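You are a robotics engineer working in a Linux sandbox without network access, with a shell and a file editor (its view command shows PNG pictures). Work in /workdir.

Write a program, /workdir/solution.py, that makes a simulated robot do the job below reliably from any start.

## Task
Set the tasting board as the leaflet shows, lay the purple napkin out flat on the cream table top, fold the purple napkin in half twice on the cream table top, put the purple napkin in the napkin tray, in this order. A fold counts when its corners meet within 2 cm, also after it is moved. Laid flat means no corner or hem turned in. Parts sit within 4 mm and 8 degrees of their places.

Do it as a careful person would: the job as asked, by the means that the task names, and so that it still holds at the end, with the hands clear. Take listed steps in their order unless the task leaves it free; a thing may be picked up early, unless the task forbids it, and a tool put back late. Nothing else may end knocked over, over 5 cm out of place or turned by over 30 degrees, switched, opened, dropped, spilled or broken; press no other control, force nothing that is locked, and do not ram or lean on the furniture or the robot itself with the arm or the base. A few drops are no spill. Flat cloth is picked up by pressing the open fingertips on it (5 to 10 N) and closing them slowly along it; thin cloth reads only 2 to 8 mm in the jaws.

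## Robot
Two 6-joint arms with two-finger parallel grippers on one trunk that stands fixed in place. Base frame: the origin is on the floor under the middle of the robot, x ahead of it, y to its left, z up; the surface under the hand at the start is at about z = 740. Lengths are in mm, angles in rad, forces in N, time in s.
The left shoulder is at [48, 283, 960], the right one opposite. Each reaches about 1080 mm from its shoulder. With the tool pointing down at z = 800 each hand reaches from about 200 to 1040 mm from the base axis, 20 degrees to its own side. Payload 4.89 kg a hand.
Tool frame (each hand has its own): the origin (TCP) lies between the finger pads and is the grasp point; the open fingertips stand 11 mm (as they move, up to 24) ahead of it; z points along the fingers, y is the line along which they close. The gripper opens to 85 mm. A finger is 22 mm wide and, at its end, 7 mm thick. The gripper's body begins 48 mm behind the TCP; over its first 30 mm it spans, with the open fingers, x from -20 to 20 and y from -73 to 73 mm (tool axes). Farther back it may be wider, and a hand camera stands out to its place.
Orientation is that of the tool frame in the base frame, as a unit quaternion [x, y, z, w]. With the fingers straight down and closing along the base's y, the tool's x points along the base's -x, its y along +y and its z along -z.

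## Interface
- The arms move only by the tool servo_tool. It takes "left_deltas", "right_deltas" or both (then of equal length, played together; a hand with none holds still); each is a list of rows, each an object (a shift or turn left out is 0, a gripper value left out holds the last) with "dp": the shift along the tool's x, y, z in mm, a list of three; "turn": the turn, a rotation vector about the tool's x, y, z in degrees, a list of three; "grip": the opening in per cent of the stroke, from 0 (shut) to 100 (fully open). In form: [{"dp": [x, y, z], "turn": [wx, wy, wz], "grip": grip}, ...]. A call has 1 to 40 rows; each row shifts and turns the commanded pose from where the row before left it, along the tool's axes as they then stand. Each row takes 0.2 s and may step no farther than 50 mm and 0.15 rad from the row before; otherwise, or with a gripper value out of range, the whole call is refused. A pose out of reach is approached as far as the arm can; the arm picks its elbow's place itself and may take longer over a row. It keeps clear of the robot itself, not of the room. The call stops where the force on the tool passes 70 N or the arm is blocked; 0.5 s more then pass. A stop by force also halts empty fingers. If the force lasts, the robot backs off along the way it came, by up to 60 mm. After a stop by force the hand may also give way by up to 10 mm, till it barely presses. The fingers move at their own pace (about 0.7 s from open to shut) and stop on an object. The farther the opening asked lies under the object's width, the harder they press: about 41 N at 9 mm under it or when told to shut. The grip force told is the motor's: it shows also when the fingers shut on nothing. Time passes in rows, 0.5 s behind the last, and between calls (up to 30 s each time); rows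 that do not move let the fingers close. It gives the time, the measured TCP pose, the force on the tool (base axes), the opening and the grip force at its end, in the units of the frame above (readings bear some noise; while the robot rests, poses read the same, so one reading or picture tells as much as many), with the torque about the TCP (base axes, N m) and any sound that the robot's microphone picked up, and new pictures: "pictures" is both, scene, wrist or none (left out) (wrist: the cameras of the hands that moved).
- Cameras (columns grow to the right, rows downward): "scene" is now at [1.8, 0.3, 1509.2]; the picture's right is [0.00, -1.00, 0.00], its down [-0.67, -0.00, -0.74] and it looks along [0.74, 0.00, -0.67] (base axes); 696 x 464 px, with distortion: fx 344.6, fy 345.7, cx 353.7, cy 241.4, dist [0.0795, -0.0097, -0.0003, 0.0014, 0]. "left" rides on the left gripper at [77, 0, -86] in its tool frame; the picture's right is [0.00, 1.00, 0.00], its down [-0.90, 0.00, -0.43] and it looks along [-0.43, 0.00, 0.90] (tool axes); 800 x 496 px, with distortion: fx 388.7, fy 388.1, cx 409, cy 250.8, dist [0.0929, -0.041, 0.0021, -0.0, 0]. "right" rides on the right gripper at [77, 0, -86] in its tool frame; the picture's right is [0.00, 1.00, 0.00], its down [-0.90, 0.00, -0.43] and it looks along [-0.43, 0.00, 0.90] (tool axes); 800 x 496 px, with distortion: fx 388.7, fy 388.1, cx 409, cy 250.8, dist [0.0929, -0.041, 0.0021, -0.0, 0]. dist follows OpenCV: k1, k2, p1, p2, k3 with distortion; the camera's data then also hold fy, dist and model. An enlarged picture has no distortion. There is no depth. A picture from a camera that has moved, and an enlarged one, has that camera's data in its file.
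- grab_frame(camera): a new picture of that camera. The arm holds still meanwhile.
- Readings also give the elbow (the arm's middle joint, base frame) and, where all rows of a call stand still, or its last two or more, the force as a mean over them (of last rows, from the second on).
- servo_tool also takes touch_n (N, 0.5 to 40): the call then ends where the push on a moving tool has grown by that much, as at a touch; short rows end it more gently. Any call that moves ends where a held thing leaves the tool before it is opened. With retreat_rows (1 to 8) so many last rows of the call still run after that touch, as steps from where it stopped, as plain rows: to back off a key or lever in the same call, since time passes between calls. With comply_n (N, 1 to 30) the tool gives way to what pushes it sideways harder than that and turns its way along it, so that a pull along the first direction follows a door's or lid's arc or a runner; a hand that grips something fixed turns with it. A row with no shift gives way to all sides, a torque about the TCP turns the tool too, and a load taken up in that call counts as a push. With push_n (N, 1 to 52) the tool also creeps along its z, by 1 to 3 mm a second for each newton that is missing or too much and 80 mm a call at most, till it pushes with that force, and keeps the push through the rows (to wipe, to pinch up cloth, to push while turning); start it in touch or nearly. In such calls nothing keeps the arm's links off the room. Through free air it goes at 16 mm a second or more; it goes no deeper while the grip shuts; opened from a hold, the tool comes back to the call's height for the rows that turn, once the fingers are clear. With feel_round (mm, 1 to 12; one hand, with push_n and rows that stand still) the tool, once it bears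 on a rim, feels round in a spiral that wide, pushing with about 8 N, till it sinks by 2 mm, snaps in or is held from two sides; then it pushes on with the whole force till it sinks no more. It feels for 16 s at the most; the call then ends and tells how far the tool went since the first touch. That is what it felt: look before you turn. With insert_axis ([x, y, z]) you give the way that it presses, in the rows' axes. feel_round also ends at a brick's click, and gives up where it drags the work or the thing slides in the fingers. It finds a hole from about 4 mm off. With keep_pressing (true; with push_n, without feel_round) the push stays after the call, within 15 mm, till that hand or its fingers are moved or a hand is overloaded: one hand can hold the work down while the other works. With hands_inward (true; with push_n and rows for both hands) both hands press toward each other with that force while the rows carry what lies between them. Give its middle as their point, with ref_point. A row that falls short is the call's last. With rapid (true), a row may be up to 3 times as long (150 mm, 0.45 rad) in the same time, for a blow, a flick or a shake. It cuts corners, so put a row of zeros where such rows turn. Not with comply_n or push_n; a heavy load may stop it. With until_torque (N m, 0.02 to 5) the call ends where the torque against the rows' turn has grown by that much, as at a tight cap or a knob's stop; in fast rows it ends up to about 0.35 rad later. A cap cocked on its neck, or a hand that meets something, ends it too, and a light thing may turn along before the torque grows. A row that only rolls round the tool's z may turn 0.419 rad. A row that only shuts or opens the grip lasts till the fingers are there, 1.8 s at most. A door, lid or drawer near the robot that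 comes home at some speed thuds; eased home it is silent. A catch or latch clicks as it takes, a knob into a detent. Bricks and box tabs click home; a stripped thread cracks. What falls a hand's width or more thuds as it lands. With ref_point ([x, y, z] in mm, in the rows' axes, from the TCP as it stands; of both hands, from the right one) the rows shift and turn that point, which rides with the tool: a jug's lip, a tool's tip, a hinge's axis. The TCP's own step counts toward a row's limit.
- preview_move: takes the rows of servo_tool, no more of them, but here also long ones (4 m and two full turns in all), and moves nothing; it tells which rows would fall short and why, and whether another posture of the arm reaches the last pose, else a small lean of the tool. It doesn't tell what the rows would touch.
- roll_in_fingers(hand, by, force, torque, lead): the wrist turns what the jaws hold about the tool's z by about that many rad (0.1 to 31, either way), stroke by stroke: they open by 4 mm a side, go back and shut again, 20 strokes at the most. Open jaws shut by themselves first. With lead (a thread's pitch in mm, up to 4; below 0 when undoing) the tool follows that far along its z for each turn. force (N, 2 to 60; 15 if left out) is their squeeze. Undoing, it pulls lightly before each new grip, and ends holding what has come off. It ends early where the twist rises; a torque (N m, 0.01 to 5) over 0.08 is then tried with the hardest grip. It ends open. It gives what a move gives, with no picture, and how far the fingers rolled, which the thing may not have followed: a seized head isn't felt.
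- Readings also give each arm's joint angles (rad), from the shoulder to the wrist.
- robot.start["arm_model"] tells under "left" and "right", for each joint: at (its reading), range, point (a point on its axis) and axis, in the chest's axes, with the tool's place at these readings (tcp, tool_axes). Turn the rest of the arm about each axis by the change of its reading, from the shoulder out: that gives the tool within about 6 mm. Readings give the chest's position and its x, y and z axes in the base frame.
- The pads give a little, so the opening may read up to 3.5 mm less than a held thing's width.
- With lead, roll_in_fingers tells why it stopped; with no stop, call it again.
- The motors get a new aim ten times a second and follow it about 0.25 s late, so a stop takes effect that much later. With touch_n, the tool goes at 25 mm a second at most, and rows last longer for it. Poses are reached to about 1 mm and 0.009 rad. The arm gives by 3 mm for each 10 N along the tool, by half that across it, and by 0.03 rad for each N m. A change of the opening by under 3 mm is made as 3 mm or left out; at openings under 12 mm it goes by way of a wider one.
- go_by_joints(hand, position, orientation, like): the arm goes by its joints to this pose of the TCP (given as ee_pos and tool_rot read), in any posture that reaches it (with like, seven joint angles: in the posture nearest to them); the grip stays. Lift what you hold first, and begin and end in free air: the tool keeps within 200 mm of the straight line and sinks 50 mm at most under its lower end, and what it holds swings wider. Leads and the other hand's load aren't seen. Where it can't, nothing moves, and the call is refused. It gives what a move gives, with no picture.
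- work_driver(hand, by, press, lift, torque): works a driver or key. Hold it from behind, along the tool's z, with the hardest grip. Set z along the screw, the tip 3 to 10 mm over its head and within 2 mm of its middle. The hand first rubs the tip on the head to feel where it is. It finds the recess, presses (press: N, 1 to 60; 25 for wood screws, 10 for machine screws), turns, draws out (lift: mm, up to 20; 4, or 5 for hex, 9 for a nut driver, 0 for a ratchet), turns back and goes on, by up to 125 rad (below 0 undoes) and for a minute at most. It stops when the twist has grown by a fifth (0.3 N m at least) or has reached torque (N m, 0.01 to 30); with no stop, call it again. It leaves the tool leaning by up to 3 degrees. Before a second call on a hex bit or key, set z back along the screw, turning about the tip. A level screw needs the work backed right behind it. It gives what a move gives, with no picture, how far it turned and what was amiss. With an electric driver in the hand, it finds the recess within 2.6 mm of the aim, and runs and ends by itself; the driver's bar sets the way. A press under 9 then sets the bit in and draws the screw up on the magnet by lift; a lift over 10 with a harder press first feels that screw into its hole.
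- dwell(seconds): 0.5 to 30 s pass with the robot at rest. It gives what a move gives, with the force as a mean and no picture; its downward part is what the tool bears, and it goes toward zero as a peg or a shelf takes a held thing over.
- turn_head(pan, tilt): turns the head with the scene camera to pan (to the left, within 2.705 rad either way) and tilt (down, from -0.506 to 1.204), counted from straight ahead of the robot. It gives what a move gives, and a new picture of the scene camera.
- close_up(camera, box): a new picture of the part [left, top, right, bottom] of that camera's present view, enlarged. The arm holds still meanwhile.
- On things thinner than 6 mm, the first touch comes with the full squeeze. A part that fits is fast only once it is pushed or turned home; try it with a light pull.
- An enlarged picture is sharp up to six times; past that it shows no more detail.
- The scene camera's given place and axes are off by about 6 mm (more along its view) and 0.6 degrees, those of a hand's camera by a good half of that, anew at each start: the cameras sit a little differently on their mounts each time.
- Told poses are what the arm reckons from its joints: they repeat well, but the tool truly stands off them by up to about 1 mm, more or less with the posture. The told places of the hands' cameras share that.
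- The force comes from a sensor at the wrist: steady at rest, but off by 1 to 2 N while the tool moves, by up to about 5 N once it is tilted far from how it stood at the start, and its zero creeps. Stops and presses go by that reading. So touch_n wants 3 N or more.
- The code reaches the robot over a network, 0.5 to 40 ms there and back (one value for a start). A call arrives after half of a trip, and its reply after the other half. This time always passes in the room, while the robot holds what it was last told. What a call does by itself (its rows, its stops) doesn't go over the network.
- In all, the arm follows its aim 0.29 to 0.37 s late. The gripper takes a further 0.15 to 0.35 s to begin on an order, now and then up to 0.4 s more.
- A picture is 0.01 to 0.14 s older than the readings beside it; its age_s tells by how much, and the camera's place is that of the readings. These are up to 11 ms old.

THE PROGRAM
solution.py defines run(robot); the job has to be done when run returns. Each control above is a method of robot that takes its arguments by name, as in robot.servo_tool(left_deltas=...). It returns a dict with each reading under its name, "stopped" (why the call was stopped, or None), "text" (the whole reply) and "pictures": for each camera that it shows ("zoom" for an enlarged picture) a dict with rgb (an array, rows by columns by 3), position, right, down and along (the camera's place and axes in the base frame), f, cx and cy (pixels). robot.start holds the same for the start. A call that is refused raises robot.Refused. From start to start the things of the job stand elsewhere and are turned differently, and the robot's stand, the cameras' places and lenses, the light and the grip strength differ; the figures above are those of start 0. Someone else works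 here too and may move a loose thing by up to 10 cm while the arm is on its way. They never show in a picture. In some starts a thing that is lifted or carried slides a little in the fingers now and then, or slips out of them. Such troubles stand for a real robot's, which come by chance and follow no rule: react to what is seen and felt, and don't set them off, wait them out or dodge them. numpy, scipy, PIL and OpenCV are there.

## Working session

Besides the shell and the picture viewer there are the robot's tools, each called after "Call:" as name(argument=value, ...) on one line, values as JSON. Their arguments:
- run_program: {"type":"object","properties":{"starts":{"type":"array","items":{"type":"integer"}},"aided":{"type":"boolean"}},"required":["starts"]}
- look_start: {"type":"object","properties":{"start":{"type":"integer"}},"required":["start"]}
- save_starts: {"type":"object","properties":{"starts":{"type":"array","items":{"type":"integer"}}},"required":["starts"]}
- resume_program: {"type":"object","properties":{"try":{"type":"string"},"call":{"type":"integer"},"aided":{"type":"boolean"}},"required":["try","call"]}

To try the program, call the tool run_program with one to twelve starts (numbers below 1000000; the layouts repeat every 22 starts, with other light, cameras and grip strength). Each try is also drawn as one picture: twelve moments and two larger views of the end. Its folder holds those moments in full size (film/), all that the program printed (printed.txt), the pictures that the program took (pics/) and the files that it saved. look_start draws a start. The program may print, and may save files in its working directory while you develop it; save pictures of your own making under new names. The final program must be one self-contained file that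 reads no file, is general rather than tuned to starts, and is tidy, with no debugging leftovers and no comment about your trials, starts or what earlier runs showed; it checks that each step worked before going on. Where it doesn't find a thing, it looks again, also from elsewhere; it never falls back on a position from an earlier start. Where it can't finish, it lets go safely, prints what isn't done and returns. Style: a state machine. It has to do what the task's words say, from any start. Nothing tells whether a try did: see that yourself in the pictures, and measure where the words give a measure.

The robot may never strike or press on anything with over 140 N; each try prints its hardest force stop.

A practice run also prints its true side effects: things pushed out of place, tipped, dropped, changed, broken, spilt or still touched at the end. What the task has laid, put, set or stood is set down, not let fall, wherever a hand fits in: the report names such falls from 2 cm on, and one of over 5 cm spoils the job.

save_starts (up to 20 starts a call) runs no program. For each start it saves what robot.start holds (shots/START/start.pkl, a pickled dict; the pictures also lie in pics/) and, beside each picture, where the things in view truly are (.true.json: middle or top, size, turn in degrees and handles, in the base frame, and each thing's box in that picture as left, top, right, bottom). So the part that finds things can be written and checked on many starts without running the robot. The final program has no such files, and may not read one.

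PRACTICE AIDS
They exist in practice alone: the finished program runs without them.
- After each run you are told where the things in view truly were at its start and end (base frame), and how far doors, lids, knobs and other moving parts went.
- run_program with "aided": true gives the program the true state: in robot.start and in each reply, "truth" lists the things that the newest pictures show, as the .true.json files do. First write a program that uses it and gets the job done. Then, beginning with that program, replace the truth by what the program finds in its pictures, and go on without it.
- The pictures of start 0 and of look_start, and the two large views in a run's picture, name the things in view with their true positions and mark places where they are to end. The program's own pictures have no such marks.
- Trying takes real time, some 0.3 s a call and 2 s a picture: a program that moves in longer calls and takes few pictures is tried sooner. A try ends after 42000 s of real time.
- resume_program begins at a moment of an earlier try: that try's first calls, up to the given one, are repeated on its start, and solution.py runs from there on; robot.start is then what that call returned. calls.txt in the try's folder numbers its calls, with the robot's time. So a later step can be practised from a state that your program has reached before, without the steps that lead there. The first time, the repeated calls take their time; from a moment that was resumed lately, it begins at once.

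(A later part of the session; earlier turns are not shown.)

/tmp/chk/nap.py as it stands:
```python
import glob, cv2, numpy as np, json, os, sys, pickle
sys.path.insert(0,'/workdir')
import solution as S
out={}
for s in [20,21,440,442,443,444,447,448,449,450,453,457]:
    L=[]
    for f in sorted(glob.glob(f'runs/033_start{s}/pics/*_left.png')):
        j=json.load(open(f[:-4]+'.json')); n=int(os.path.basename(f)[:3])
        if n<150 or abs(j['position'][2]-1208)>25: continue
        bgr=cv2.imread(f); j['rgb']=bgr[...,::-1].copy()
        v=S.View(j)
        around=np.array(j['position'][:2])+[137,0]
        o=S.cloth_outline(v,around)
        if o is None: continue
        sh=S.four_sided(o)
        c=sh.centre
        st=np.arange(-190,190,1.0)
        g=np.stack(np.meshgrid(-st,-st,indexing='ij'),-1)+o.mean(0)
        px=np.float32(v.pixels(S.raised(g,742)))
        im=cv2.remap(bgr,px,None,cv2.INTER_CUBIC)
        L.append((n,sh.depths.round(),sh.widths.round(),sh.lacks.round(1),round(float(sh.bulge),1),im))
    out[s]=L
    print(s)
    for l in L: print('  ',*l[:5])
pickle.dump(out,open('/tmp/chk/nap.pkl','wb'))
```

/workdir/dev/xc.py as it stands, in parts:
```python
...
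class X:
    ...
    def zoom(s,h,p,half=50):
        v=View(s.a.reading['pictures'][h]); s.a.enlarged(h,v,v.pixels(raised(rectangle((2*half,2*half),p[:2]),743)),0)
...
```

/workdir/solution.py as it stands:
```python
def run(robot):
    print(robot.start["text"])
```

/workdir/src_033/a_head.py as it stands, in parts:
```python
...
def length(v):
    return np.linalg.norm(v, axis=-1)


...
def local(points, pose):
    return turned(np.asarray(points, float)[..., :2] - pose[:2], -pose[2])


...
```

View /tmp/chk/d.png

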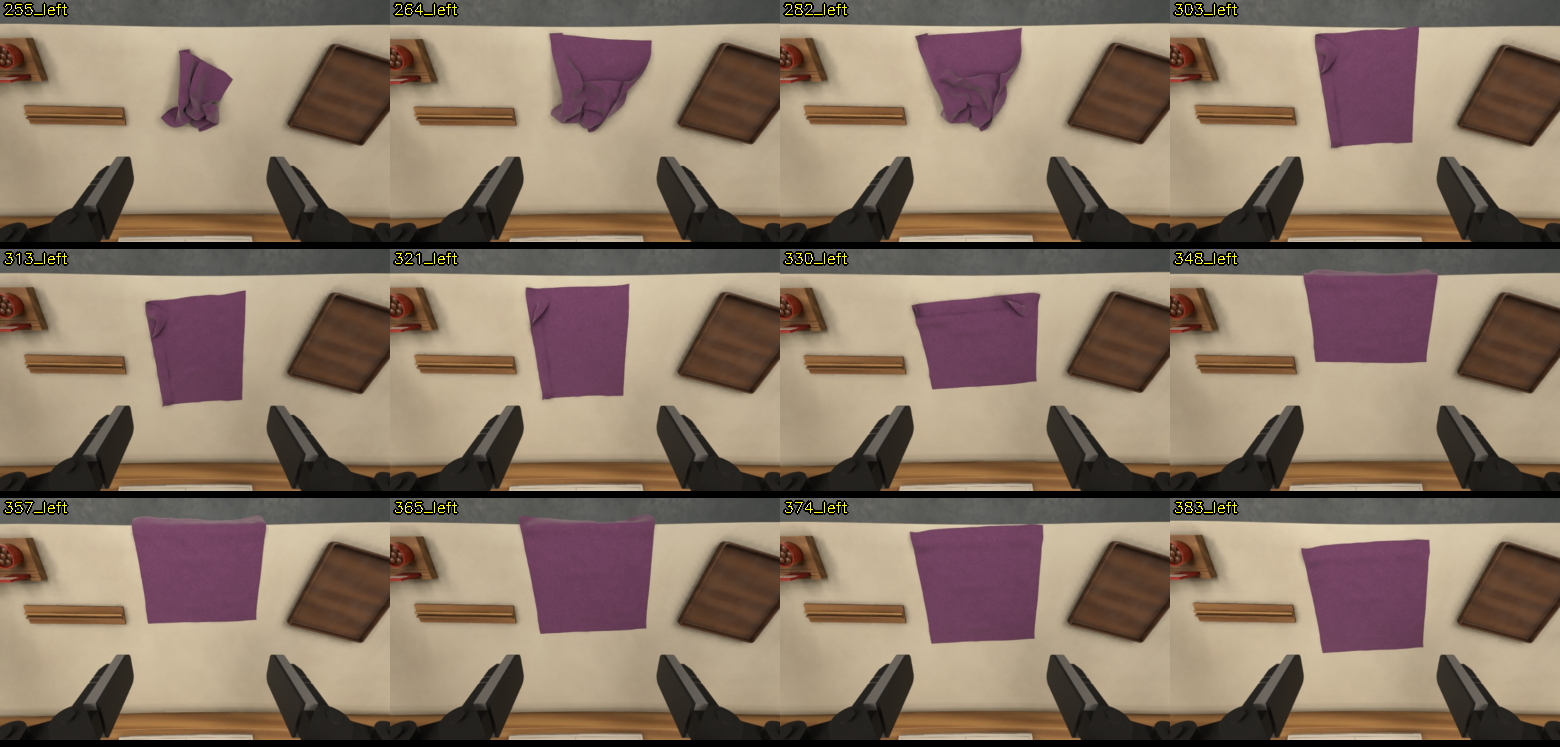

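```bash
cd /workdir; cp dev/final_033.py solution.py && cmp solution.py runs/033_start20/solution.py && echo restored; wc -l solution.py; for s in 463 467 468 473 474 476 477 478 480 481; do ls -d runs/*_start$s shots/$s 2>/dev/null; echo -n "$((s%22)) "; done
```

```text
restored
2188 solution.py
1 5 6 11 12 14 15 16 18 19 
```

Call:
run_program(starts=[463,467,468,473,474,476,477,478,480,481])

```text
start 463: the program ran to its end; ended at 733 s after 356 calls; force stops 0; side effects: none; picture: runs/035_start463/film.png
truly, at the start (base frame, mm): tasting board middle [1029.0, -21.0, 751.0], turned 105.0 degrees; tasting cup middle [662.0, -340.0, 759.0], turned -173.0 degrees; name sign middle [883.0, -379.0, 778.0], turned -92.0 degrees; tasting cup middle [668.0, -421.0, 759.0], turned 156.0 degrees; name sign middle [881.0, -439.0, 778.0], turned -92.0 degrees; tasting cup middle [648.0, -235.0, 759.0], turned -85.0 degrees; name sign middle [886.0, -259.0, 778.0], turned -92.0 degrees; tasting cup middle [866.0, -125.0, 759.0], turned -130.0 degrees; name sign middle [884.0, -319.0, 778.0], turned -92.0 degrees; purple napkin middle [777.0, 8.0, 758.0], its own corners [[879.0, 35.0, 742.0], [839.0, -47.0, 741.0], [695.0, -86.0, 742.0], [753.0, 86.0, 741.0]], 31% lying open; cream table top top [860.0, 0.0, 740.0], turned -90.0 degrees; napkin tray top [895.0, 367.0, 745.0], turned -124.0 degrees; napkin tray middle [895.0, 367.0, 750.0], turned -124.0 degrees; sign holder middle [884.0, -349.0, 748.0], turned -92.0 degrees
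truly, at the end (base frame, mm): tasting board middle [752.0, -491.0, 751.0], turned 80.0 degrees; tasting cup middle [745.0, -602.0, 771.0], turned 178.0 degrees; name sign middle [700.0, -594.0, 782.0], turned 80.0 degrees; tasting cup middle [757.0, -531.0, 771.0], turned 146.0 degrees; name sign middle [713.0, -521.0, 782.0], turned 80.0 degrees; tasting cup middle [769.0, -457.0, 771.0], turned -95.0 degrees; name sign middle [725.0, -449.0, 782.0], turned 80.0 degrees; tasting cup middle [783.0, -383.0, 771.0], turned -151.0 degrees; name sign middle [738.0, -376.0, 782.0], turned 80.0 degrees; purple napkin middle [897.0, 362.0, 748.0], its own corners [[799.0, 347.0, 747.0], [800.0, 349.0, 746.0], [803.0, 346.0, 746.0], [802.0, 345.0, 749.0]], 26% lying open; cream table top top [860.0, 0.0, 740.0], turned -90.0 degrees; napkin tray top [895.0, 367.0, 745.0], turned -124.0 degrees; sign holder middle [884.0, -349.0, 748.0], turned -92.0 degrees; napkin tray middle [895.0, 367.0, 750.0], turned -124.0 degrees
All done.

start 467: the program ran to its end; ended at 793 s after 407 calls; force stops 0; side effects: none; picture: runs/035_start467/film.png
truly, at the start (base frame, mm): tasting board middle [1029.0, -13.0, 751.0], turned -79.0 degrees; tasting cup middle [943.0, -224.0, 759.0], turned 177.0 degrees; name sign middle [878.0, -426.0, 778.0], turned -93.0 degrees; tasting cup middle [643.0, -440.0, 759.0], turned -88.0 degrees; name sign middle [874.0, -486.0, 778.0], turned -93.0 degrees; tasting cup middle [958.0, -390.0, 759.0], turned -88.0 degrees; name sign middle [885.0, -306.0, 778.0], turned -93.0 degrees; tasting cup middle [771.0, -445.0, 759.0], turned -95.0 degrees; name sign middle [882.0, -366.0, 778.0], turned -93.0 degrees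; purple napkin middle [777.0, -42.0, 758.0], its own corners [[879.0, -15.0, 742.0], [839.0, -97.0, 741.0], [694.0, -136.0, 742.0], [753.0, 36.0, 741.0]], 31% lying open; cream table top top [860.0, -50.0, 740.0], turned -90.0 degrees; napkin tray top [824.0, 329.0, 745.0], turned -61.0 degrees; sign holder middle [880.0, -396.0, 748.0], turned -93.0 degrees
truly, at the end (base frame, mm): tasting board middle [645.0, -550.0, 751.0], turned -90.0 degrees; tasting cup middle [632.0, -439.0, 771.0], turned 177.0 degrees; name sign middle [678.0, -440.0, 782.0], turned -90.0 degrees; tasting cup middle [633.0, -513.0, 771.0], turned -88.0 degrees; name sign middle [678.0, -514.0, 782.0], turned -90.0 degrees; tasting cup middle [632.0, -588.0, 771.0], turned -88.0 degrees; name sign middle [677.0, -588.0, 782.0], turned -90.0 degrees; tasting cup middle [631.0, -663.0, 771.0], turned -98.0 degrees; name sign middle [677.0, -661.0, 782.0], turned -90.0 degrees; purple napkin middle [829.0, 330.0, 748.0], its own corners [[794.0, 235.0, 747.0], [796.0, 237.0, 746.0], [795.0, 237.0, 746.0], [806.0, 240.0, 749.0]], 26% lying open; cream table top top [860.0, -50.0, 740.0], turned -90.0 degrees; napkin tray top [824.0, 329.0, 745.0], turned -61.0 degrees; napkin tray middle [824.0, 329.0, 750.0], turned -61.0 degrees; sign holder middle [865.0, -395.0, 748.0], turned -93.0 degrees
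All done.

start 468: the program ran to its end; ended at 739 s after 369 calls; force stops 0; side effects: none; picture: runs/035_start468/film.png
truly, at the start (base frame, mm): tasting board middle [987.0, 12.0, 751.0], turned 108.0 degrees; tasting cup middle [649.0, -274.0, 759.0], turned -159.0 degrees; name sign middle [806.0, -292.0, 778.0], turned -102.0 degrees; tasting cup middle [935.0, -286.0, 759.0], turned 161.0 degrees; name sign middle [793.0, -351.0, 778.0], turned -102.0 degrees; tasting cup middle [785.0, -479.0, 759.0], turned -9.0 degrees; name sign middle [831.0, -175.0, 778.0], turned -102.0 degrees; tasting cup middle [675.0, -394.0, 759.0], turned -30.0 degrees; name sign middle [819.0, -234.0, 778.0], turned -102.0 degrees; purple napkin middle [777.0, 8.0, 758.0], its own corners [[879.0, 35.0, 742.0], [839.0, -47.0, 741.0], [695.0, -86.0, 742.0], [753.0, 86.0, 741.0]], 31% lying open; cream table top top [860.0, 0.0, 740.0], turned -90.0 degrees; napkin tray top [770.0, 266.0, 745.0], turned -88.0 degrees; sign holder middle [812.0, -263.0, 748.0], turned -102.0 degrees; napkin tray middle [770.0, 266.0, 750.0], turned -88.0 degrees
truly, at the end (base frame, mm): tasting board middle [643.0, -501.0, 751.0], turned 90.0 degrees; tasting cup middle [657.0, -613.0, 771.0], turned -163.0 degrees; name sign middle [611.0, -611.0, 782.0], turned 90.0 degrees; tasting cup middle [654.0, -538.0, 771.0], turned 161.0 degrees; name sign middle [610.0, -538.0, 782.0], turned 90.0 degrees; tasting cup middle [656.0, -465.0, 771.0], turned -9.0 degrees; name sign middle [610.0, -463.0, 782.0], turned 90.0 degrees; tasting cup middle [654.0, -388.0, 771.0], turned -31.0 degrees; name sign middle [610.0, -390.0, 782.0], turned 90.0 degrees;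 purple napkin middle [769.0, 266.0, 748.0], its own corners [[698.0, 196.0, 747.0], [695.0, 198.0, 746.0], [696.0, 198.0, 746.0], [706.0, 197.0, 753.0]], 27% lying open; cream table top top [860.0, 0.0, 740.0], turned -90.0 degrees; napkin tray top [770.0, 266.0, 745.0], turned -88.0 degrees; napkin tray middle [770.0, 266.0, 750.0], turned -88.0 degrees; sign holder middle [812.0, -262.0, 748.0], turned -102.0 degrees
All done.

start 473: the program ran to its end; ended at 685 s after 348 calls; force stops 0; side effects: none; picture: runs/035_start473/film.png
truly, at the start (base frame, mm): tasting board middle [1008.0, -17.0, 751.0], turned -98.0 degrees; tasting cup middle [742.0, -352.0, 759.0], turned -160.0 degrees; name sign middle [869.0, -287.0, 778.0], turned -92.0 degrees; tasting cup middle [693.0, -167.0, 759.0], turned 79.0 degrees; name sign middle [867.0, -347.0, 778.0], turned -92.0 degrees; tasting cup middle [808.0, -91.0, 759.0], turned -180.0 degrees; name sign middle [874.0, -167.0, 778.0], turned -92.0 degrees; tasting cup middle [717.0, -84.0, 759.0], turned 49.0 degrees; name sign middle [872.0, -227.0, 778.0], turned -92.0 degrees; purple napkin middle [777.0, 58.0, 758.0], its own corners [[879.0, 85.0, 742.0], [839.0, 3.0, 741.0], [695.0, -36.0, 742.0], [753.0, 136.0, 741.0]], 31% lying open; cream table top top [860.0, 50.0, 740.0], turned -90.0 degrees; napkin tray top [907.0, 428.0, 745.0], turned -126.0 degrees; sign holder middle [871.0, -257.0, 748.0], turned -92.0 degrees
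truly, at the end (base frame, mm): tasting board middle [642.0, -453.0, 751.0], turned -90.0 degrees; tasting cup middle [630.0, -341.0, 771.0], turned -160.0 degrees; name sign middle [675.0, -342.0, 782.0], turned -90.0 degrees; tasting cup middle [630.0, -416.0, 771.0], turned 78.0 degrees; name sign middle [674.0, -416.0, 782.0], turned -91.0 degrees; tasting cup middle [628.0, -490.0, 771.0], turned -121.0 degrees; name sign middle [674.0, -490.0, 782.0], turned -90.0 degrees; tasting cup middle [628.0, -564.0, 771.0], turned 107.0 degrees; name sign middle [675.0, -564.0, 782.0], turned -90.0 degrees; purple napkin middle [909.0, 433.0, 748.0], its own corners [[892.0, 531.0, 747.0], [890.0, 528.0, 752.0], [897.0, 528.0, 751.0], [891.0, 530.0, 746.0]], 27% lying open; cream table top top [860.0, 50.0, 740.0], turned -90.0 degrees; napkin tray top [907.0, 428.0, 745.0], turned -126.0 degrees; napkin tray middle [907.0, 428.0, 750.0], turned -126.0 degrees
All done.

start 474: the program ran to its end; ended at 736 s after 371 calls; force stops 0; side effects: none; picture: runs/035_start474/film.png
truly, at the start (base frame, mm): tasting board middle [1044.0, -137.0, 751.0], turned 77.0 degrees; tasting cup middle [705.0, -243.0, 759.0], turned -142.0 degrees; name sign middle [870.0, -385.0, 778.0], turned -90.0 degrees; tasting cup middle [917.0, -185.0, 759.0], turned 108.0 degrees; name sign middle [870.0, -445.0, 778.0], turned -90.0 degrees; tasting cup middle [719.0, -159.0, 759.0], turned 113.0 degrees; name sign middle [870.0, -265.0, 778.0], turned -90.0 degrees; tasting cup middle [721.0, -476.0, 759.0], turned -8.0 degrees; name sign middle [870.0, -325.0, 778.0], turned -90.0 degrees; purple napkin middle [777.0, -42.0, 758.0], its own corners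 [[879.0, -14.0, 742.0], [839.0, -97.0, 741.0], [695.0, -136.0, 742.0], [753.0, 36.0, 741.0]], 31% lying open; cream table top top [860.0, -50.0, 740.0], turned -90.0 degrees; napkin tray top [888.0, 277.0, 745.0], turned -85.0 degrees; napkin tray middle [888.0, 277.0, 750.0], turned -85.0 degrees; sign holder middle [870.0, -355.0, 748.0], turned -90.0 degrees
truly, at the end (base frame, mm): tasting board middle [642.0, -549.0, 751.0], turned 90.0 degrees; tasting cup middle [654.0, -660.0, 771.0], turned -142.0 degrees; name sign middle [609.0, -660.0, 782.0], turned 90.0 degrees; tasting cup middle [654.0, -586.0, 771.0], turned 108.0 degrees; name sign middle [609.0, -586.0, 782.0], turned 90.0 degrees; tasting cup middle [653.0, -512.0, 771.0], turned -167.0 degrees; name sign middle [608.0, -512.0, 782.0], turned 90.0 degrees; tasting cup middle [653.0, -438.0, 771.0], turned -9.0 degrees; name sign middle [608.0, -438.0, 782.0], turned 90.0 degrees; purple napkin middle [894.0, 271.0, 748.0], its own corners [[828.0, 196.0, 748.0], [828.0, 197.0, 747.0], [828.0, 196.0, 746.0], [834.0, 198.0, 750.0]], 26% lying open; cream table top top [860.0, -50.0, 740.0], turned -90.0 degrees; napkin tray top [888.0, 277.0, 745.0], turned -85.0 degrees; sign holder middle [870.0, -355.0, 748.0], turned -90.0 degrees
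All done.

start 476: the program ran to its end; ended at 690 s after 337 calls; force stops 0; side effects: none; picture: runs/035_start476/film.png
truly, at the start (base frame, mm): tasting board middle [995.0, -42.0, 751.0], turned -85.0 degrees; tasting cup middle [822.0, -194.0, 759.0], turned 52.0 degrees; name sign middle [930.0, -370.0, 778.0], turned -85.0 degrees; tasting cup middle [743.0, -331.0, 759.0], turned -102.0 degrees; name sign middle [936.0, -430.0, 778.0], turned -85.0 degrees; tasting cup middle [609.0, -205.0, 759.0], turned -104.0 degrees; name sign middle [920.0, -251.0, 778.0], turned -85.0 degrees; tasting cup middle [601.0, -294.0, 759.0], turned -113.0 degrees; name sign middle [925.0, -311.0, 778.0], turned -85.0 degrees; purple napkin middle [717.0, 61.0, 756.0], its own corners [[819.0, 75.0, 742.0], [795.0, -11.0, 741.0], [583.0, 0.0, 742.0], [756.0, 127.0, 748.0]], 31% lying open; cream table top top [860.0, 0.0, 740.0], turned -90.0 degrees; napkin tray top [861.0, 334.0, 745.0], turned -127.0 degrees
truly, at the end (base frame, mm): tasting board middle [641.0, -501.0, 751.0], turned -90.0 degrees; tasting cup middle [630.0, -390.0, 771.0], turned 52.0 degrees; name sign middle [674.0, -390.0, 782.0], turned -90.0 degrees; tasting cup middle [629.0, -464.0, 771.0], turned -101.0 degrees; name sign middle [674.0, -464.0, 782.0], turned -90.0 degrees; tasting cup middle [629.0, -537.0, 771.0], turned -103.0 degrees; name sign middle [674.0, -537.0, 782.0], turned -90.0 degrees; tasting cup middle [627.0, -612.0, 771.0], turned -114.0 degrees; name sign middle [673.0, -611.0, 782.0], turned -90.0 degrees; purple napkin middle [861.0, 333.0, 748.0], its own corners [[762.0, 322.0, 748.0], [765.0, 326.0, 747.0], [762.0, 324.0, 746.0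], [766.0, 320.0, 749.0]], 27% lying open; cream table top top [860.0, 0.0, 740.0], turned -90.0 degrees; napkin tray top [861.0, 334.0, 745.0], turned -127.0 degrees; napkin tray middle [861.0, 334.0, 750.0], turned -127.0 degrees
All done.

start 477: the program ran to its end; ended at 819 s after 405 calls; force stops 0; side effects: none; picture: runs/035_start477/film.png
truly, at the start (base frame, mm): tasting board middle [1045.0, 36.0, 751.0], turned 64.0 degrees; tasting cup middle [754.0, -139.0, 759.0], turned 94.0 degrees; name sign middle [874.0, -248.0, 778.0], turned -98.0 degrees; tasting cup middle [809.0, -25.0, 759.0], turned -21.0 degrees; name sign middle [866.0, -307.0, 778.0], turned -98.0 degrees; tasting cup middle [692.0, -32.0, 759.0], turned 6.0 degrees; name sign middle [892.0, -129.0, 778.0], turned -98.0 degrees; tasting cup middle [623.0, -151.0, 759.0], turned -86.0 degrees; name sign middle [883.0, -189.0, 778.0], turned -98.0 degrees; purple napkin middle [744.0, 123.0, 757.0], its own corners [[837.0, 169.0, 741.0], [811.0, 80.0, 740.0], [713.0, 22.0, 749.0], [675.0, 204.0, 741.0]], 30% lying open; cream table top top [860.0, 100.0, 740.0], turned -90.0 degrees; napkin tray top [887.0, 339.0, 745.0], turned -86.0 degrees; napkin tray middle [887.0, 339.0, 750.0], turned -86.0 degrees
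truly, at the end (base frame, mm): tasting board middle [642.0, -402.0, 751.0], turned 89.0 degrees; tasting cup middle [652.0, -514.0, 771.0], turned 93.0 degrees; name sign middle [607.0, -511.0, 782.0], turned 90.0 degrees; tasting cup middle [653.0, -439.0, 771.0], turned -22.0 degrees; name sign middle [608.0, -437.0, 782.0], turned 90.0 degrees; tasting cup middle [654.0, -365.0, 771.0], turned 57.0 degrees; name sign middle [609.0, -364.0, 782.0], turned 90.0 degrees; tasting cup middle [656.0, -291.0, 771.0], turned -86.0 degrees; name sign middle [609.0, -290.0, 782.0], turned 89.0 degrees; purple napkin middle [887.0, 328.0, 752.0], its own corners [[817.0, 262.0, 748.0], [820.0, 265.0, 747.0], [820.0, 266.0, 746.0], [827.0, 261.0, 749.0]], 24% lying open; cream table top top [860.0, 100.0, 740.0], turned -90.0 degrees; napkin tray top [887.0, 339.0, 745.0], turned -86.0 degrees; napkin tray middle [887.0, 339.0, 750.0], turned -86.0 degrees
All done.

start 478: the program ran to its end; ended at 704 s after 354 calls; force stops 0; side effects: none; picture: runs/035_start478/film.png
truly, at the start (base frame, mm): tasting board middle [988.0, -48.0, 751.0], turned -77.0 degrees; tasting cup middle [707.0, -255.0, 759.0], turned 15.0 degrees; name sign middle [868.0, -309.0, 778.0], turned -91.0 degrees; tasting cup middle [683.0, -124.0, 759.0], turned -91.0 degrees; name sign middle [867.0, -369.0, 778.0], turned -91.0 degrees; tasting cup middle [745.0, -386.0, 759.0], turned -113.0 degrees; name sign middle [871.0, -189.0, 778.0], turned -91.0 degrees; tasting cup middle [904.0, -521.0, 759.0], turned -121.0 degrees; name sign middle [870.0, -249.0, 778.0], turned -91.0 degrees; purple napkin middle [777.0, 8.0, 758.0], its own corners [[879.0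, 36.0, 742.0], [839.0, -47.0, 741.0], [695.0, -86.0, 742.0], [753.0, 86.0, 741.0]], 31% lying open; cream table top top [860.0, 0.0, 740.0], turned -90.0 degrees; napkin tray top [846.0, 361.0, 745.0], turned -55.0 degrees; sign holder middle [869.0, -279.0, 748.0], turned -91.0 degrees
truly, at the end (base frame, mm): tasting board middle [643.0, -500.0, 751.0], turned -90.0 degrees; tasting cup middle [630.0, -389.0, 771.0], turned 16.0 degrees; name sign middle [676.0, -390.0, 782.0], turned -90.0 degrees; tasting cup middle [632.0, -463.0, 771.0], turned -141.0 degrees; name sign middle [676.0, -463.0, 782.0], turned -90.0 degrees; tasting cup middle [631.0, -537.0, 771.0], turned -113.0 degrees; name sign middle [676.0, -537.0, 782.0], turned -90.0 degrees; tasting cup middle [632.0, -612.0, 771.0], turned -120.0 degrees; name sign middle [676.0, -610.0, 782.0], turned -90.0 degrees; purple napkin middle [844.0, 366.0, 748.0], its own corners [[744.0, 379.0, 747.0], [748.0, 379.0, 752.0], [749.0, 384.0, 751.0], [747.0, 381.0, 746.0]], 27% lying open; cream table top top [860.0, 0.0, 740.0], turned -90.0 degrees; napkin tray top [846.0, 361.0, 745.0], turned -55.0 degrees; napkin tray middle [846.0, 361.0, 750.0], turned -55.0 degrees
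All done.

start 480: the program ran to its end; ended at 797 s after 396 calls; force stops 0; side effects: none; picture: runs/035_start480/film.png
truly, at the start (base frame, mm): tasting board middle [1002.0, -53.0, 751.0], turned -88.0 degrees; tasting cup middle [661.0, -323.0, 759.0], turned 17.0 degrees; name sign middle [783.0, -319.0, 778.0], turned -75.0 degrees; tasting cup middle [636.0, -431.0, 759.0], turned -101.0 degrees; name sign middle [798.0, -377.0, 778.0], turned -75.0 degrees; tasting cup middle [957.0, -335.0, 759.0], turned 129.0 degrees; name sign middle [753.0, -203.0, 778.0], turned -75.0 degrees; tasting cup middle [898.0, -416.0, 759.0], turned -164.0 degrees; name sign middle [768.0, -261.0, 778.0], turned -75.0 degrees; purple napkin middle [777.0, -42.0, 758.0], its own corners [[879.0, -14.0, 742.0], [839.0, -97.0, 741.0], [695.0, -136.0, 742.0], [753.0, 36.0, 741.0]], 31% lying open; cream table top top [860.0, -50.0, 740.0], turned -90.0 degrees; napkin tray top [730.0, 236.0, 745.0], turned -80.0 degrees; sign holder middle [776.0, -290.0, 748.0], turned -75.0 degrees; napkin tray middle [730.0, 236.0, 750.0], turned -80.0 degrees
truly, at the end (base frame, mm): tasting board middle [643.0, -552.0, 751.0], turned -91.0 degrees; tasting cup middle [632.0, -441.0, 771.0], turned 17.0 degrees; name sign middle [677.0, -441.0, 782.0], turned -90.0 degrees; tasting cup middle [631.0, -515.0, 771.0], turned -101.0 degrees; name sign middle [676.0, -515.0, 782.0], turned -91.0 degrees; tasting cup middle [631.0, -588.0, 771.0], turned 129.0 degrees; name sign middle [676.0, -588.0, 782.0], turned -90.0 degrees; tasting cup middle [630.0, -663.0, 771.0], turned -164.0 degrees; name sign middle [675.0, -663.0, 782.0], turned -91.0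 degrees; purple napkin middle [730.0, 233.0, 748.0], its own corners [[673.0, 154.0, 749.0], [667.0, 155.0, 746.0], [670.0, 157.0, 747.0], [670.0, 156.0, 748.0]], 26% lying open; cream table top top [860.0, -50.0, 740.0], turned -90.0 degrees; napkin tray top [730.0, 236.0, 745.0], turned -80.0 degrees; sign holder middle [771.0, -292.0, 748.0], turned -75.0 degrees; napkin tray middle [730.0, 236.0, 750.0], turned -80.0 degrees
All done.

start 481: the program ran to its end; ended at 742 s after 347 calls; force stops 0; side effects: none; picture: runs/035_start481/film.png
truly, at the start (base frame, mm): tasting board middle [1013.0, 81.0, 751.0], turned 77.0 degrees; tasting cup middle [641.0, -87.0, 759.0], turned 6.0 degrees; name sign middle [910.0, -323.0, 778.0], turned -101.0 degrees; tasting cup middle [648.0, -347.0, 759.0], turned 148.0 degrees; name sign middle [899.0, -382.0, 778.0], turned -101.0 degrees; tasting cup middle [724.0, -169.0, 759.0], turned 164.0 degrees; name sign middle [932.0, -206.0, 778.0], turned -101.0 degrees; tasting cup middle [689.0, -477.0, 759.0], turned -98.0 degrees; name sign middle [921.0, -265.0, 778.0], turned -101.0 degrees; purple napkin middle [745.0, 53.0, 762.0], its own corners [[834.0, 43.0, 741.0], [758.0, -2.0, 741.0], [656.0, 9.0, 741.0], [704.0, 153.0, 741.0]], 23% lying open; cream table top top [860.0, 0.0, 740.0], turned -90.0 degrees; napkin tray top [742.0, 340.0, 745.0], turned -65.0 degrees; napkin tray middle [742.0, 340.0, 750.0], turned -65.0 degrees
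truly, at the end (base frame, mm): tasting board middle [751.0, -500.0, 751.0], turned 90.0 degrees; tasting cup middle [762.0, -612.0, 771.0], turned 7.0 degrees; name sign middle [717.0, -610.0, 782.0], turned 90.0 degrees; tasting cup middle [763.0, -538.0, 771.0], turned 148.0 degrees; name sign middle [718.0, -537.0, 782.0], turned 90.0 degrees; tasting cup middle [763.0, -463.0, 771.0], turned 165.0 degrees; name sign middle [718.0, -462.0, 782.0], turned 90.0 degrees; tasting cup middle [764.0, -389.0, 771.0], turned -98.0 degrees; name sign middle [719.0, -388.0, 782.0], turned 90.0 degrees; purple napkin middle [744.0, 350.0, 748.0], its own corners [[645.0, 379.0, 747.0], [656.0, 378.0, 750.0], [654.0, 383.0, 752.0], [649.0, 379.0, 746.0]], 27% lying open; cream table top top [860.0, 0.0, 740.0], turned -90.0 degrees; napkin tray top [742.0, 340.0, 745.0], turned -65.0 degrees; napkin tray middle [742.0, 340.0, 750.0], turned -65.0 degrees
All done.
```

```bash
cd /workdir; cmp solution.py runs/035_start463/solution.py && cmp solution.py runs/033_start20/solution.py && echo same file; cat > /tmp/chk/true.py <<'E'
import numpy as np, itertools, sys
sys.path.insert(0,'/workdir')
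import solution as S
R={
463:((752,-491,80),[(745,-602),(757,-531),(769,-457),(783,-383)],[(700,-594,80),(713,-521,80),(725,-449,80),(738,-376,80)],(897,362),(895,367),[[799,347,747],[800,349,746],[803,346,746],[802,345,749]]),
467:((645,-550,-90),[(632,-439),(633,-513),(632,-588),(631,-663)],[(678,-440,-90),(678,-514,-90),(677,-588,-90),(677,-661,-90)],(829,330),(824,329),[[794,235,747],[796,237,746],[795,237,746],[806,240,749]]),
468:((643,-501,90),[(657,-613),(654,-538),(656,-465),(654,-388)],[(611,-611,90),(610,-538,90),(610,-463,90),(610,-390,90)],(769,266),(770,266),[[698,196,747],[695,198,746],[696,198,746],[706,197,753]]),
473:((642,-453,-90),[(630,-341),(630,-416),(628,-490),(628,-564)],[(675,-342,-90),(674,-416,-91),(674,-490,-90),(675,-564,-90)],(909,433),(907,428),[[892,531,747],[890,528,752],[897,528,751],[891,530,746]]),
474:((642,-549,90),[(654,-660),(654,-586),(653,-512),(653,-438)],[(609,-660,90),(609,-586,90),(608,-512,90),(608,-438,90)],(894,271),(888,277),[[828,196,748],[828,197,747],[828,196,746],[834,198,750]]),
476:((641,-501,-90),[(630,-390),(629,-464),(629,-537),(627,-612)],[(674,-390,-90),(674,-464,-90),(674,-537,-90),(673,-611,-90)],(861,333),(861,334),[[762,322,748],[765,326,747],[762,324,746],[766,320,749]]),
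477:((642,-402,89),[(652,-514),(653,-439),(654,-365),(656,-291)],[(607,-511,90),(608,-437,90),(609,-364,90),(609,-290,89)],(887,328),(887,339),[[817,262,748],[820,265,747],[820,266,746],[827,261,749]]),
478:((643,-500,-90),[(630,-389),(632,-463),(631,-537),(632,-612)],[(676,-390,-90),(676,-463,-90),(676,-537,-90),(676,-610,-90)],(844,366),(846,361),[[744,379,747],[748,379,752],[749,384,751],[747,381,746]]),
480:((643,-552,-91),[(632,-441),(631,-515),(631,-588),(630,-663)],[(677,-441,-90),(676,-515,-91),(676,-588,-90),(675,-663,-91)],(730,233),(730,236),[[673,154,749],[667,155,746],[670,157,747],[670,156,748]]),
481:((751,-500,90),[(762,-612),(763,-538),(763,-463),(764,-389)],[(717,-610,90),(718,-537,90),(718,-462,90),(719,-388,90)],(744,350),(742,340),[[645,379,747],[656,378,750],[654,383,752],[649,379,746]]),
}
for s,(b,cups,signs,n,t,c) in R.items():
    b=np.array(b,float)
    ce=S.length(S.local(cups,b)-[(u,S.WELL_LINE) for u in S.SEATS]); se=S.length(S.local(np.array(signs)[:,:2],b)-[(u,S.SLOT_LINE) for u in S.SEATS])
    c=np.array(c,float)
    print(s,'cups',ce.max().round(1),'signs',se.max().round(1),'deg',max(abs(k[2]-b[2]) for k in signs),'corners',max(np.linalg.norm(p-q) for p,q in itertools.combinations(c,2)).round(1),'off tray middle',np.linalg.norm(np.subtract(n,t)).round(1))
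E
python3 /tmp/chk/true.py
sed -e 's/\[20,21,440,442,443,444,447,448,449,450,453,457\]/[463,467,468,473,474,476,477,478,480,481]/; s/033_start/035_start/; s/nap.pkl/nap35.pkl/' /tmp/chk/nap.py > /tmp/chk/nap35.py; python3 /tmp/chk/nap35.py
for s in 463 467 468 473 474 476 477 478 480 481; do echo "== $s: $(ls runs/035_start$s/pics/*.png | xargs -n1 basename | sed 's/.png//; s/_left/L/; s/_right/R/; s/_scene/S/; s/_zoom/Z/' | tr '\n' ' ')"; done
```

```text
same file
463 cups 2.0 signs 2.0 deg 0.0 corners 5.4 off tray middle 5.4
467 cups 2.1 signs 2.5 deg 0.0 corners 13.2 off tray middle 5.1
468 cups 2.1 signs 2.9 deg 0.0 corners 13.1 off tray middle 1.0
473 cups 2.5 signs 1.6 deg 1.0 corners 8.1 off tray middle 5.4
474 cups 1.8 signs 1.6 deg 0.0 corners 7.5 off tray middle 8.5
476 cups 2.5 signs 2.9 deg 0.0 corners 6.4 off tray middle 1.0
477 cups 1.3 signs 2.9 deg 1.0 corners 10.1 off tray middle 11.0
478 cups 1.8 signs 2.5 deg 0.0 corners 8.1 off tray middle 5.4
480 cups 1.9 signs 2.1 deg 1.0 corners 6.8 off tray middle 3.0
481 cups 1.8 signs 2.6 deg 0.0 corners 11.4 off tray middle 10.2
463
   260 [155. 193.] [160. 238.] [34.3 25.8 35.  18.3] 59.5
   269 [285. 277.] [110. 290.] [ 9.7 13.4  9.   4.5] 13.9
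   290 [292. 292.] [280. 292.] [ 4.5  0.7 12.7  6.7] 7.9
   302 [291. 295.] [286. 293.] [4.7 0.6 3.9 6.9] 8.1
   311 [293. 295.] [284. 292.] [4.7 0.7 4.4 6.3] 8.3
   320 [291. 295.] [286. 293.] [4.3 1.1 2.9 6.9] 6.9
   337 [146. 141.] [288. 297.] [3.2 1.3 0.7 2.2] 6.7
   346 [289. 294.] [142. 143.] [3.1 0.3 0.4 1.9] 4.9
   356 [287. 295.] [143. 144.] [2.7 0.2 1.9 2.5] 4.3
   372 [142. 143.] [145. 147.] [2.6 3.5 0.9 0.2] 1.5
   381 [147. 145.] [150. 146.] [3.4 2.3 2.8 0.8] 2.3
   389 [142. 142.] [150. 146.] [3.1 0.4 4.1 1.5] 2.0
   405 [150. 149.] [153. 150.] [3.3 3.  2.4 2.6] 1.5
   406 [151. 149.] [153. 150.] [3.3 3.2 2.4 2.8] 1.8
467
   316 [160. 196.] [163. 244.] [35.8 32.9 34.9 19.5] 62.6
   325 [302. 264.] [160. 298.] [ 7.   6.1  8.5 14. ] 32.1
   348 [300. 281.] [280. 293.] [ 7.7  0.1 12.4  3.8] 6.0
   360 [296. 292.] [284. 294.] [5.4 0.4 4.6 1. ] 6.2
   370 [293. 293.] [287. 295.] [4.9 0.8 3.3 1.3] 5.8
   386 [143. 145.] [288. 300.] [1.  1.  1.6 5.9] 7.8
   395 [290. 299.] [141. 143.] [1.9 1.3 0.7 2. ] 5.8
   405 [290. 299.] [142. 142.] [1.4 0.9 0.4 2.3] 5.0
   424 [144. 146.] [149. 147.] [5.2 2.6 1.9 0.4] 1.5
   433 [147. 149.] [150. 149.] [2.7 2.2 6.7 1.3] 3.7
   441 [144. 147.] [150. 151.] [2.5 1.  7.  2.2] 3.5
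   457 [152. 154.] [155. 155.] [2.7 4.1 5.7 2.2] 3.3
   458 [152. 153.] [155. 156.] [2.9 4.5 5.8 2.4] 3.2
468
   268 [202. 185.] [176. 149.] [46.  11.8 20.  12. ] 48.1
   277 [270. 263.] [142. 284.] [13.1  7.   9.5 11.5] 20.7
   300 [285. 289.] [273. 288.] [2.5 1.1 8.1 2.8] 8.6
   312 [284. 292.] [277. 289.] [2.8 0.9 3.4 2.9] 7.8
   321 [283. 293.] [279. 290.] [3.4 1.4 2.6 2.4] 7.5
   338 [141. 143.] [280. 292.] [1.6 1.5 1.9 4.2] 4.9
   347 [284. 287.] [141. 140.] [3.8 1.3 0.8 1.3] 7.0
   356 [280. 288.] [142. 141.] [3.2 0.9 1.4 1.5] 5.7
   372 [142. 142.] [143. 145.] [3.1 3.1 1.9 0.4] 1.4
   381 [143. 143.] [146. 145.] [3.3 0.9 4.6 0.6] 1.2
   389 [141. 141.] [146. 147.] [2.1 1.9 4.3 1. ] 1.3
   405 [150. 150.] [152. 148.] [3.4 1.7 5.3 2.7] 1.7
   406 [150. 150.] [152. 148.] [3.2 1.7 5.7 3. ] 2.0
473
   260 [155. 191.] [160. 238.] [34.8 26.8 35.2 18.4] 59.4
   269 [291. 277.] [128. 279.] [ 9.6  6.4  6.9 11.3] 18.3
   290 [281. 291.] [276. 289.] [ 0.4  0.5 13.3  5.4] 6.5
   302 [283. 292.] [281. 291.] [1.5 0.3 4.5 5.4] 5.3
   312 [283. 291.] [281. 291.] [1.5 1.1 2.5 5.2] 4.6
   328 [145. 140.] [283. 293.] [5.8 1.  0.8 3.1] 7.6
   338 [292. 287.] [140. 141.] [0.6 1.3 4.2 1.7] 5.6
   347 [290. 287.] [140. 142.] [0.5 1.8 6.4 1.5] 5.1
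   363 [143. 141.] [146. 150.] [0.5 3.  2.7 3.9] 1.6
   371 [143. 145.] [148. 146.] [2.8 4.8 1.4 2.8] 2.4
   379 [139. 140.] [148. 146.] [2.6 4.8 0.8 2.7] 2.6
   395 [147. 151.] [154. 151.] [4.  3.7 4.6 3.6] 2.6
   396 [147. 151.] [153. 150.] [3.6 4.3 4.4 3.5] 2.4
474
   272 [159. 195.] [157. 243.] [31.1 30.3 34.4 19.1] 60.1
   282 [294. 260.] [135. 300.] [12.6  8.  11.2 10. ] 27.6
   302 [302. 299.] [293. 294.] [ 7.7  0.6 13.5  3.7] 7.7
   312 [302. 298.] [293. 292.] [ 7.9  0.1 13.   3.7] 8.1
   324 [299. 299.] [295. 294.] [7.5 0.5 4.7 3.7] 7.6
   334 [296. 300.] [294. 295.] [7.3 0.8 3.  3.6] 7.6
   353 [152. 147.] [296. 299.] [3.5 2.9 1.5 1.8] 3.7
   363 [298. 299.] [145. 144.] [1.4 1.6 0.6 1. ] 4.3
   371 [295. 298.] [146. 145.] [1.8 0.9 3.9 1.6] 2.8
   387 [144. 146.] [148. 149.] [1.4 3.  0.9 1.9] 1.3
   396 [149. 149.] [151. 148.] [3.  1.5 1.2 3.1] 2.0
   403 [143. 146.] [152. 150.] [2.9 2.8 4.3 3.9] 2.3
   419 [152. 153.] [154. 152.] [3.  3.1 1.9 3.1] 1.6
   420 [152. 154.] [154. 152.] [2.7 3.  1.9 3.4] 1.5
476
   230 [210. 247.] [106. 133.] [13.8  9.8 26.9  2.1] 31.3
   239 [263. 292.] [238. 104.] [ 4.5  0.5 28.9  9.8] 26.6
   248 [ 93. 301.] [239. 282.] [ 4.9  0.4 20.2  5.7] 17.9
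   269 [294. 296.] [288. 292.] [0.9 0.6 4.6 1.6] 5.5
   279 [294. 296.] [289. 292.] [1.  0.4 5.1 1.6] 5.2
   291 [295. 293.] [297. 292.] [0.5 0.5 4.8 2.1] 4.8
   301 [290. 296.] [294. 293.] [0.3 0.5 6.2 1.6] 4.8
   317 [146. 141.] [294. 301.] [0.2 1.4 1.6 0.8] 6.2
   327 [294. 298.] [142. 145.] [0.6 0.5 1.4 0.8] 4.0
   336 [296. 299.] [144. 146.] [1.6 0.4 2.5 1.8] 2.3
   352 [145. 147.] [146. 149.] [2.1 3.2 1.6 0.4] 1.3
   361 [150. 148.] [151. 147.] [3.3 3.1 1.4 1.9] 1.8
   368 [144. 145.] [150. 147.] [1.9 0.1 3.5 2.2] 2.1
   385 [152. 153.] [154. 152.] [2.1 2.9 3.1 4.2] 2.5
   386 [152. 153.] [154. 151.] [2.2 2.7 3.1 4.1] 2.6
477
   287 [211. 164.] [138. 137.] [15.4  1.8 35.9 23.3] 68.2
   296 [222. 253.] [218. 291.] [ 3.7 10.8 17.5  2.1] 36.9
   305 [221. 255.] [218. 296.] [ 3.2  9.8 15.7  3. ] 36.1
   325 [284. 275.] [273. 284.] [ 3.4  0.6 11.1  2.9] 4.4
   337 [283. 285.] [277. 286.] [3.2 0.3 3.2 0.2] 5.0
   347 [283. 285.] [278. 283.] [2.9 0.3 3.5 0.4] 5.3
   357 [279. 283.] [280. 282.] [3.7 0.6 2.8 0.7] 4.4
   373 [142. 141.] [283. 291.] [2.5 1.4 2.1 3.6] 5.5
   382 [287. 291.] [137. 140.] [1.6 0.2 0.8 3.9] 3.0
   392 [288. 290.] [138. 140.] [1.5 1.6 1.8 4. ] 3.2
   408 [133. 142.] [144. 143.] [3.1 1.1 2.1 0.8] 1.5
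   416 [142. 144.] [143. 144.] [3.1 2.3 3.1 2. ] 2.5
   425 [135. 139.] [144. 145.] [2.1 1.4 6.3 2.1] 2.9
   443 [132. 149.] [142. 136.] [0.4 1.6 4.7 1.2] 11.6
   444 [132. 149.] [141. 137.] [0.6 1.4 5.1 1.2] 11.3
478
   247 [154. 191.] [154. 238.] [31.  29.2 35.2 18.4] 58.8
   256 [275. 250.] [139. 287.] [13.7  6.1  9.3  5.8] 20.5
   279 [291. 287.] [279. 285.] [ 4.2  0.5 12.3  1.1] 5.9
   291 [288. 293.] [282. 288.] [3.  0.7 5.1 2.7] 7.3
   301 [286. 292.] [282. 290.] [3.3 1.7 3.5 2.7] 7.0
   311 [288. 294.] [281. 286.] [3.9 0.4 3.9 2.5] 7.0
   334 [143. 148.] [286. 292.] [3.9 0.7 1.6 5.4] 8.5
   343 [291. 289.] [138. 142.] [0.6 0.8 3.8 0.9] 5.1
   353 [291. 287.] [139. 143.] [0.3 3.8 2.4 1.2] 4.1
   369 [142. 145.] [144. 147.] [0.4 1.9 3.9 2.7] 2.0
   378 [143. 146.] [145. 144.] [1.3 2.7 2.1 2.5] 1.5
   386 [140. 141.] [146. 147.] [1.8 5.3 1.2 2.8] 2.1
   402 [150. 151.] [152. 150.] [3.4 4.5 3.1 2.8] 2.0
   403 [150. 151.] [152. 150.] [3.3 4.5 3.1 2.6] 1.8
480
   271 [154. 195.] [171. 235.] [41.3 21.2 35.3 17.6] 60.6
   280 [305. 268.] [109. 275.] [13.9 20.4  7.6  9.9] 21.7
   289 [296. 276.] [167. 270.] [13.1  9.7  7.6  9.3] 9.9
   310 [287. 293.] [261. 291.] [ 2.1  0.4 12.3  6.9] 7.6
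   330 [295. 286.] [282. 291.] [2.4 2.3 5.5 2.4] 4.1
   342 [294. 291.] [286. 291.] [1.4 1.7 5.4 1.1] 4.2
   352 [295. 289.] [290. 291.] [2.6 1.8 5.5 1.4] 3.6
   368 [151. 146.] [290. 299.] [7.6 1.1 1.5 4.4] 7.1
   377 [292. 300.] [142. 143.] [2.3 0.7 2.  1.4] 2.8
   386 [289. 297.] [144. 146.] [2.8 1.1 3.3 1.3] 2.6
   402 [144. 148.] [147. 150.] [1.1 2.6 2.4 1.9] 1.5
   410 [147. 145.] [150. 148.] [1.8 1.6 3.3 1.3] 1.6
   419 [144. 143.] [150. 147.] [2.6 1.5 2.1 1.9] 1.7
   435 [153. 151.] [156. 153.] [1.8 5.8 3.9 2.5] 2.5
   436 [153. 151.] [156. 153.] [1.8 6.  3.7 3. ] 2.4
481
   252 [184. 133.] [178. 147.] [38.7  8.4 11.3 28. ] 68.3
   261 [251. 230.] [109. 286.] [16.2 10.7 10.2  2.2] 23.1
   270 [251. 239.] [109. 300.] [14.8  8.2  8.8  5.1] 23.4
   290 [289. 289.] [284. 287.] [ 4.1  0.2 10.4  4.9] 7.2
   302 [287. 292.] [284. 291.] [4.2 0.3 4.9 4.7] 7.2
   312 [286. 293.] [283. 290.] [4.4 1.1 5.5 4.4] 6.8
   328 [142. 143.] [286. 293.] [0.7 1.7 0.4 5.4] 5.9
   338 [292. 290.] [141. 138.] [1.5 0.8 2.5 0.5] 3.8
   348 [292. 287.] [141. 139.] [1.5 2.2 0.7 0.7] 3.4
   364 [144. 141.] [145. 149.] [2.7 1.8 4.9 0.1] 1.6
   371 [144. 147.] [148. 145.] [2.  0.5 3.2 2.9] 1.4
   379 [142. 146.] [147. 146.] [2.8 2.3 3.5 2.5] 2.1
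   395 [150. 153.] [151. 152.] [3.8 1.2 8.1 0.8] 1.3
   396 [150. 153.] [151. 153.] [3.8 1.4 8.1 1. ] 1.5
== 463: 000L 000R 000S 003L 006L 009L 011L 015R 017R 020R 023R 026S 027Z 028Z 031R 041R 044R 059R 062R 072R 078R 085R 095R 100R 108R 117R 122R 130R 139R 144R 161R 162R 164R 171R 192R 199R 205R 212R 220R 226R 234R 235R 238L 240L 242L 245L 248R 250R 252R 254R 258L 260L 269L 290L 302L 311L 320L 330L 331R 337L 346L 356L 366L 367R 372L 381L 389L 400L 405L 406L 
== 467: 000L 000R 000S 003L 006L 009L 011L 015R 017R 020R 022R 025S 026Z 027Z 029R 045R 055R 058R 073R 076R 085R 091R 099R 103L 105L 108L 110L 114R 116R 118R 121R 123R 126R 128R 136R 142R 149R 152L 155L 157L 159L 163R 165R 167R 169R 172R 174R 176R 184R 190R 197R 200R 202R 210R 215R 223R 224R 226R 232R 240R 247R 254R 261R 268R 275R 291R 292R 295L 297L 299L 301L 305R 307R 309R 311R 314L 316L 325L 348L 360L 370L 379L 380R 386L 395L 405L 414L 415R 418L 419R 424L 433L 441L 452L 457L 458L 
== 468: 000L 000R 000S 003L 006L 008L 011L 015R 017R 020R 022R 025S 026Z 027Z 029R 045R 055R 058R 073R 076R 085R 091R 099R 108R 113R 121R 129R 135R 143R 151R 156R 162R 164R 166R 173R 180R 187R 203R 210R 218R 224R 231R 232R 235L 237L 239L 241L 245R 247R 249R 251R 254R 262R 266L 268L 277L 300L 312L 321L 331L 332R 338L 347L 356L 365L 367R 372L 381L 389L 400L 405L 406L 409R 418R 
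== 473: 000L 000R 000S 003L 006L 009L 011L 015R 017R 020R 022R 025S 026Z 027Z 030R 040R 042R 057R 060R 069R 075R 083R 092R 096R 105R 113R 119R 127R 136R 141R 160R 175R 176R 178R 185R 192R 199R 206R 213R 221R 228R 234R 235R 238L 241L 243L 245L 248R 250R 252R 255R 258L 260L 269L 290L 302L 312L 322L 323R 328L 338L 347L 356L 357R 363L 371L 379L 390L 395L 396L 
== 474: 000L 000R 000S 003L 006L 009L 011L 015R 017R 020R 023R 026S 027Z 028Z 030R 045R 055R 058R 073R 076R 085R 090R 097R 106R 110R 119R 127R 133R 141R 150R 155R 162R 163R 165R 172R 180R 187R 195R 201R 209R 216R 246R 247R 251L 253L 255L 257L 260R 263R 265R 267R 270L 272L 282L 302L 312L 324L 334L 344L 345R 347L 348R 353L 363L 371L 381L 382R 387L 396L 403L 414L 419L 420L 
== 476: 000L 000R 000S 003L 006L 009L 011L 015R 017R 020R 022R 026S 027Z 028Z 030R 046R 049R 058R 064R 073R 082R 088R 096R 106R 111R 120R 128R 134R 142R 143R 145R 152R 160R 167R 175R 181R 189R 196R 204R 205R 208L 210L 212L 214L 218R 220R 222R 224R 228L 230L 239L 248L 269L 279L 291L 301L 311L 312R 317L 327L 336L 346L 347R 352L 361L 368L 379L 385L 386L 
== 477: 000L 000R 000S 003L 006L 008L 011L 015R 017R 020R 022R 025S 026Z 027Z 030L 040L 043L 053L 057R 073R 076R 085R 091R 099R 108R 113R 122R 130R 136R 143R 151R 156R 171R 172R 175R 181R 197R 204R 223R 230R 237R 244R 250R 251R 254L 257L 259L 261L 264R 266R 268R 270R 273R 281R 285L 287L 296L 305L 325L 337L 347L 357L 366L 367R 373L 382L 392L 402L 403R 408L 416L 425L 438L 443L 444L 447R 455R 
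== 478: 000L 000R 000S 003L 006L 008L 011L 015R 017R 020R 023R 026S 027Z 028Z 031R 041R 044R 058R 061R 070R 076R 085R 094R 100R 112R 121R 126R 135R 143R 149R 161R 162R 164R 171R 179R 186R 193R 200R 207R 213R 221R 222R 225L 227L 229L 232L 235R 237R 239R 241R 245L 247L 256L 279L 291L 301L 311L 320L 322R 324L 325R 327L 328R 334L 343L 353L 363L 364R 369L 378L 386L 397L 402L 403L 
== 480: 000L 000R 000S 003L 006L 008L 011L 015R 018R 020R 023R 026S 027Z 028Z 030R 046R 056R 058R 074R 077R 086R 092R 100R 109R 114R 132R 140R 145R 153R 161R 166R 174R 175R 177R 184R 192R 198R 206R 213R 221R 227R 234R 235R 238L 240L 243L 245L 248R 250R 252R 255R 257R 266R 269L 271L 280L 289L 310L 330L 342L 352L 361L 362R 368L 377L 386L 395L 397R 402L 410L 419L 429L 435L 436L 439R 447R 
== 481: 000L 000R 000S 003L 006L 009L 011L 015R 018R 020R 023R 026S 027Z 028Z 030R 047L 057L 062R 077R 080R 089R 095R 102R 111R 115R 122R 131R 136R 144R 152R 158R 166R 167R 169R 176R 184R 191R 198R 205R 213R 219R 226R 227R 230L 232L 234L 236L 240R 242R 244R 246R 249L 252L 261L 270L 290L 302L 312L 322L 323R 328L 338L 348L 357L 358R 364L 371L 379L 389L 395L 396L 
```

```bash
cd /workdir; cat > /tmp/chk/board35.py <<'E'
import glob, cv2, numpy as np
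rows=[]
for s in [463,467,468,473,474,476,477,478,480,481]:
    d=f'runs/035_start{s}'
    a=cv2.imread(sorted(glob.glob(d+'/pics/*zoom.png'))[0])
    sc=cv2.imread(sorted(glob.glob(d+'/film/11_*.png'))[0])[180:290,370:580]
    def fit(im,h=220):
        k=h/im.shape[0]; return cv2.resize(im,None,fx=k,fy=k,interpolation=cv2.INTER_CUBIC)[:h]
    row=np.hstack([fit(a),fit(sc)])
    c=np.zeros((220,760,3),np.uint8); c[:,:min(760,row.shape[1])]=row[:,:760]
    cv2.putText(c,str(s),(3,215),0,0.7,(0,0,255),2)
    rows.append(c)
cv2.imwrite('/tmp/chk/board35.png',np.hstack([np.vstack(rows[:5]),np.vstack(rows[5:])]))
E
python3 /tmp/chk/board35.py
```

```text
(no output)
```

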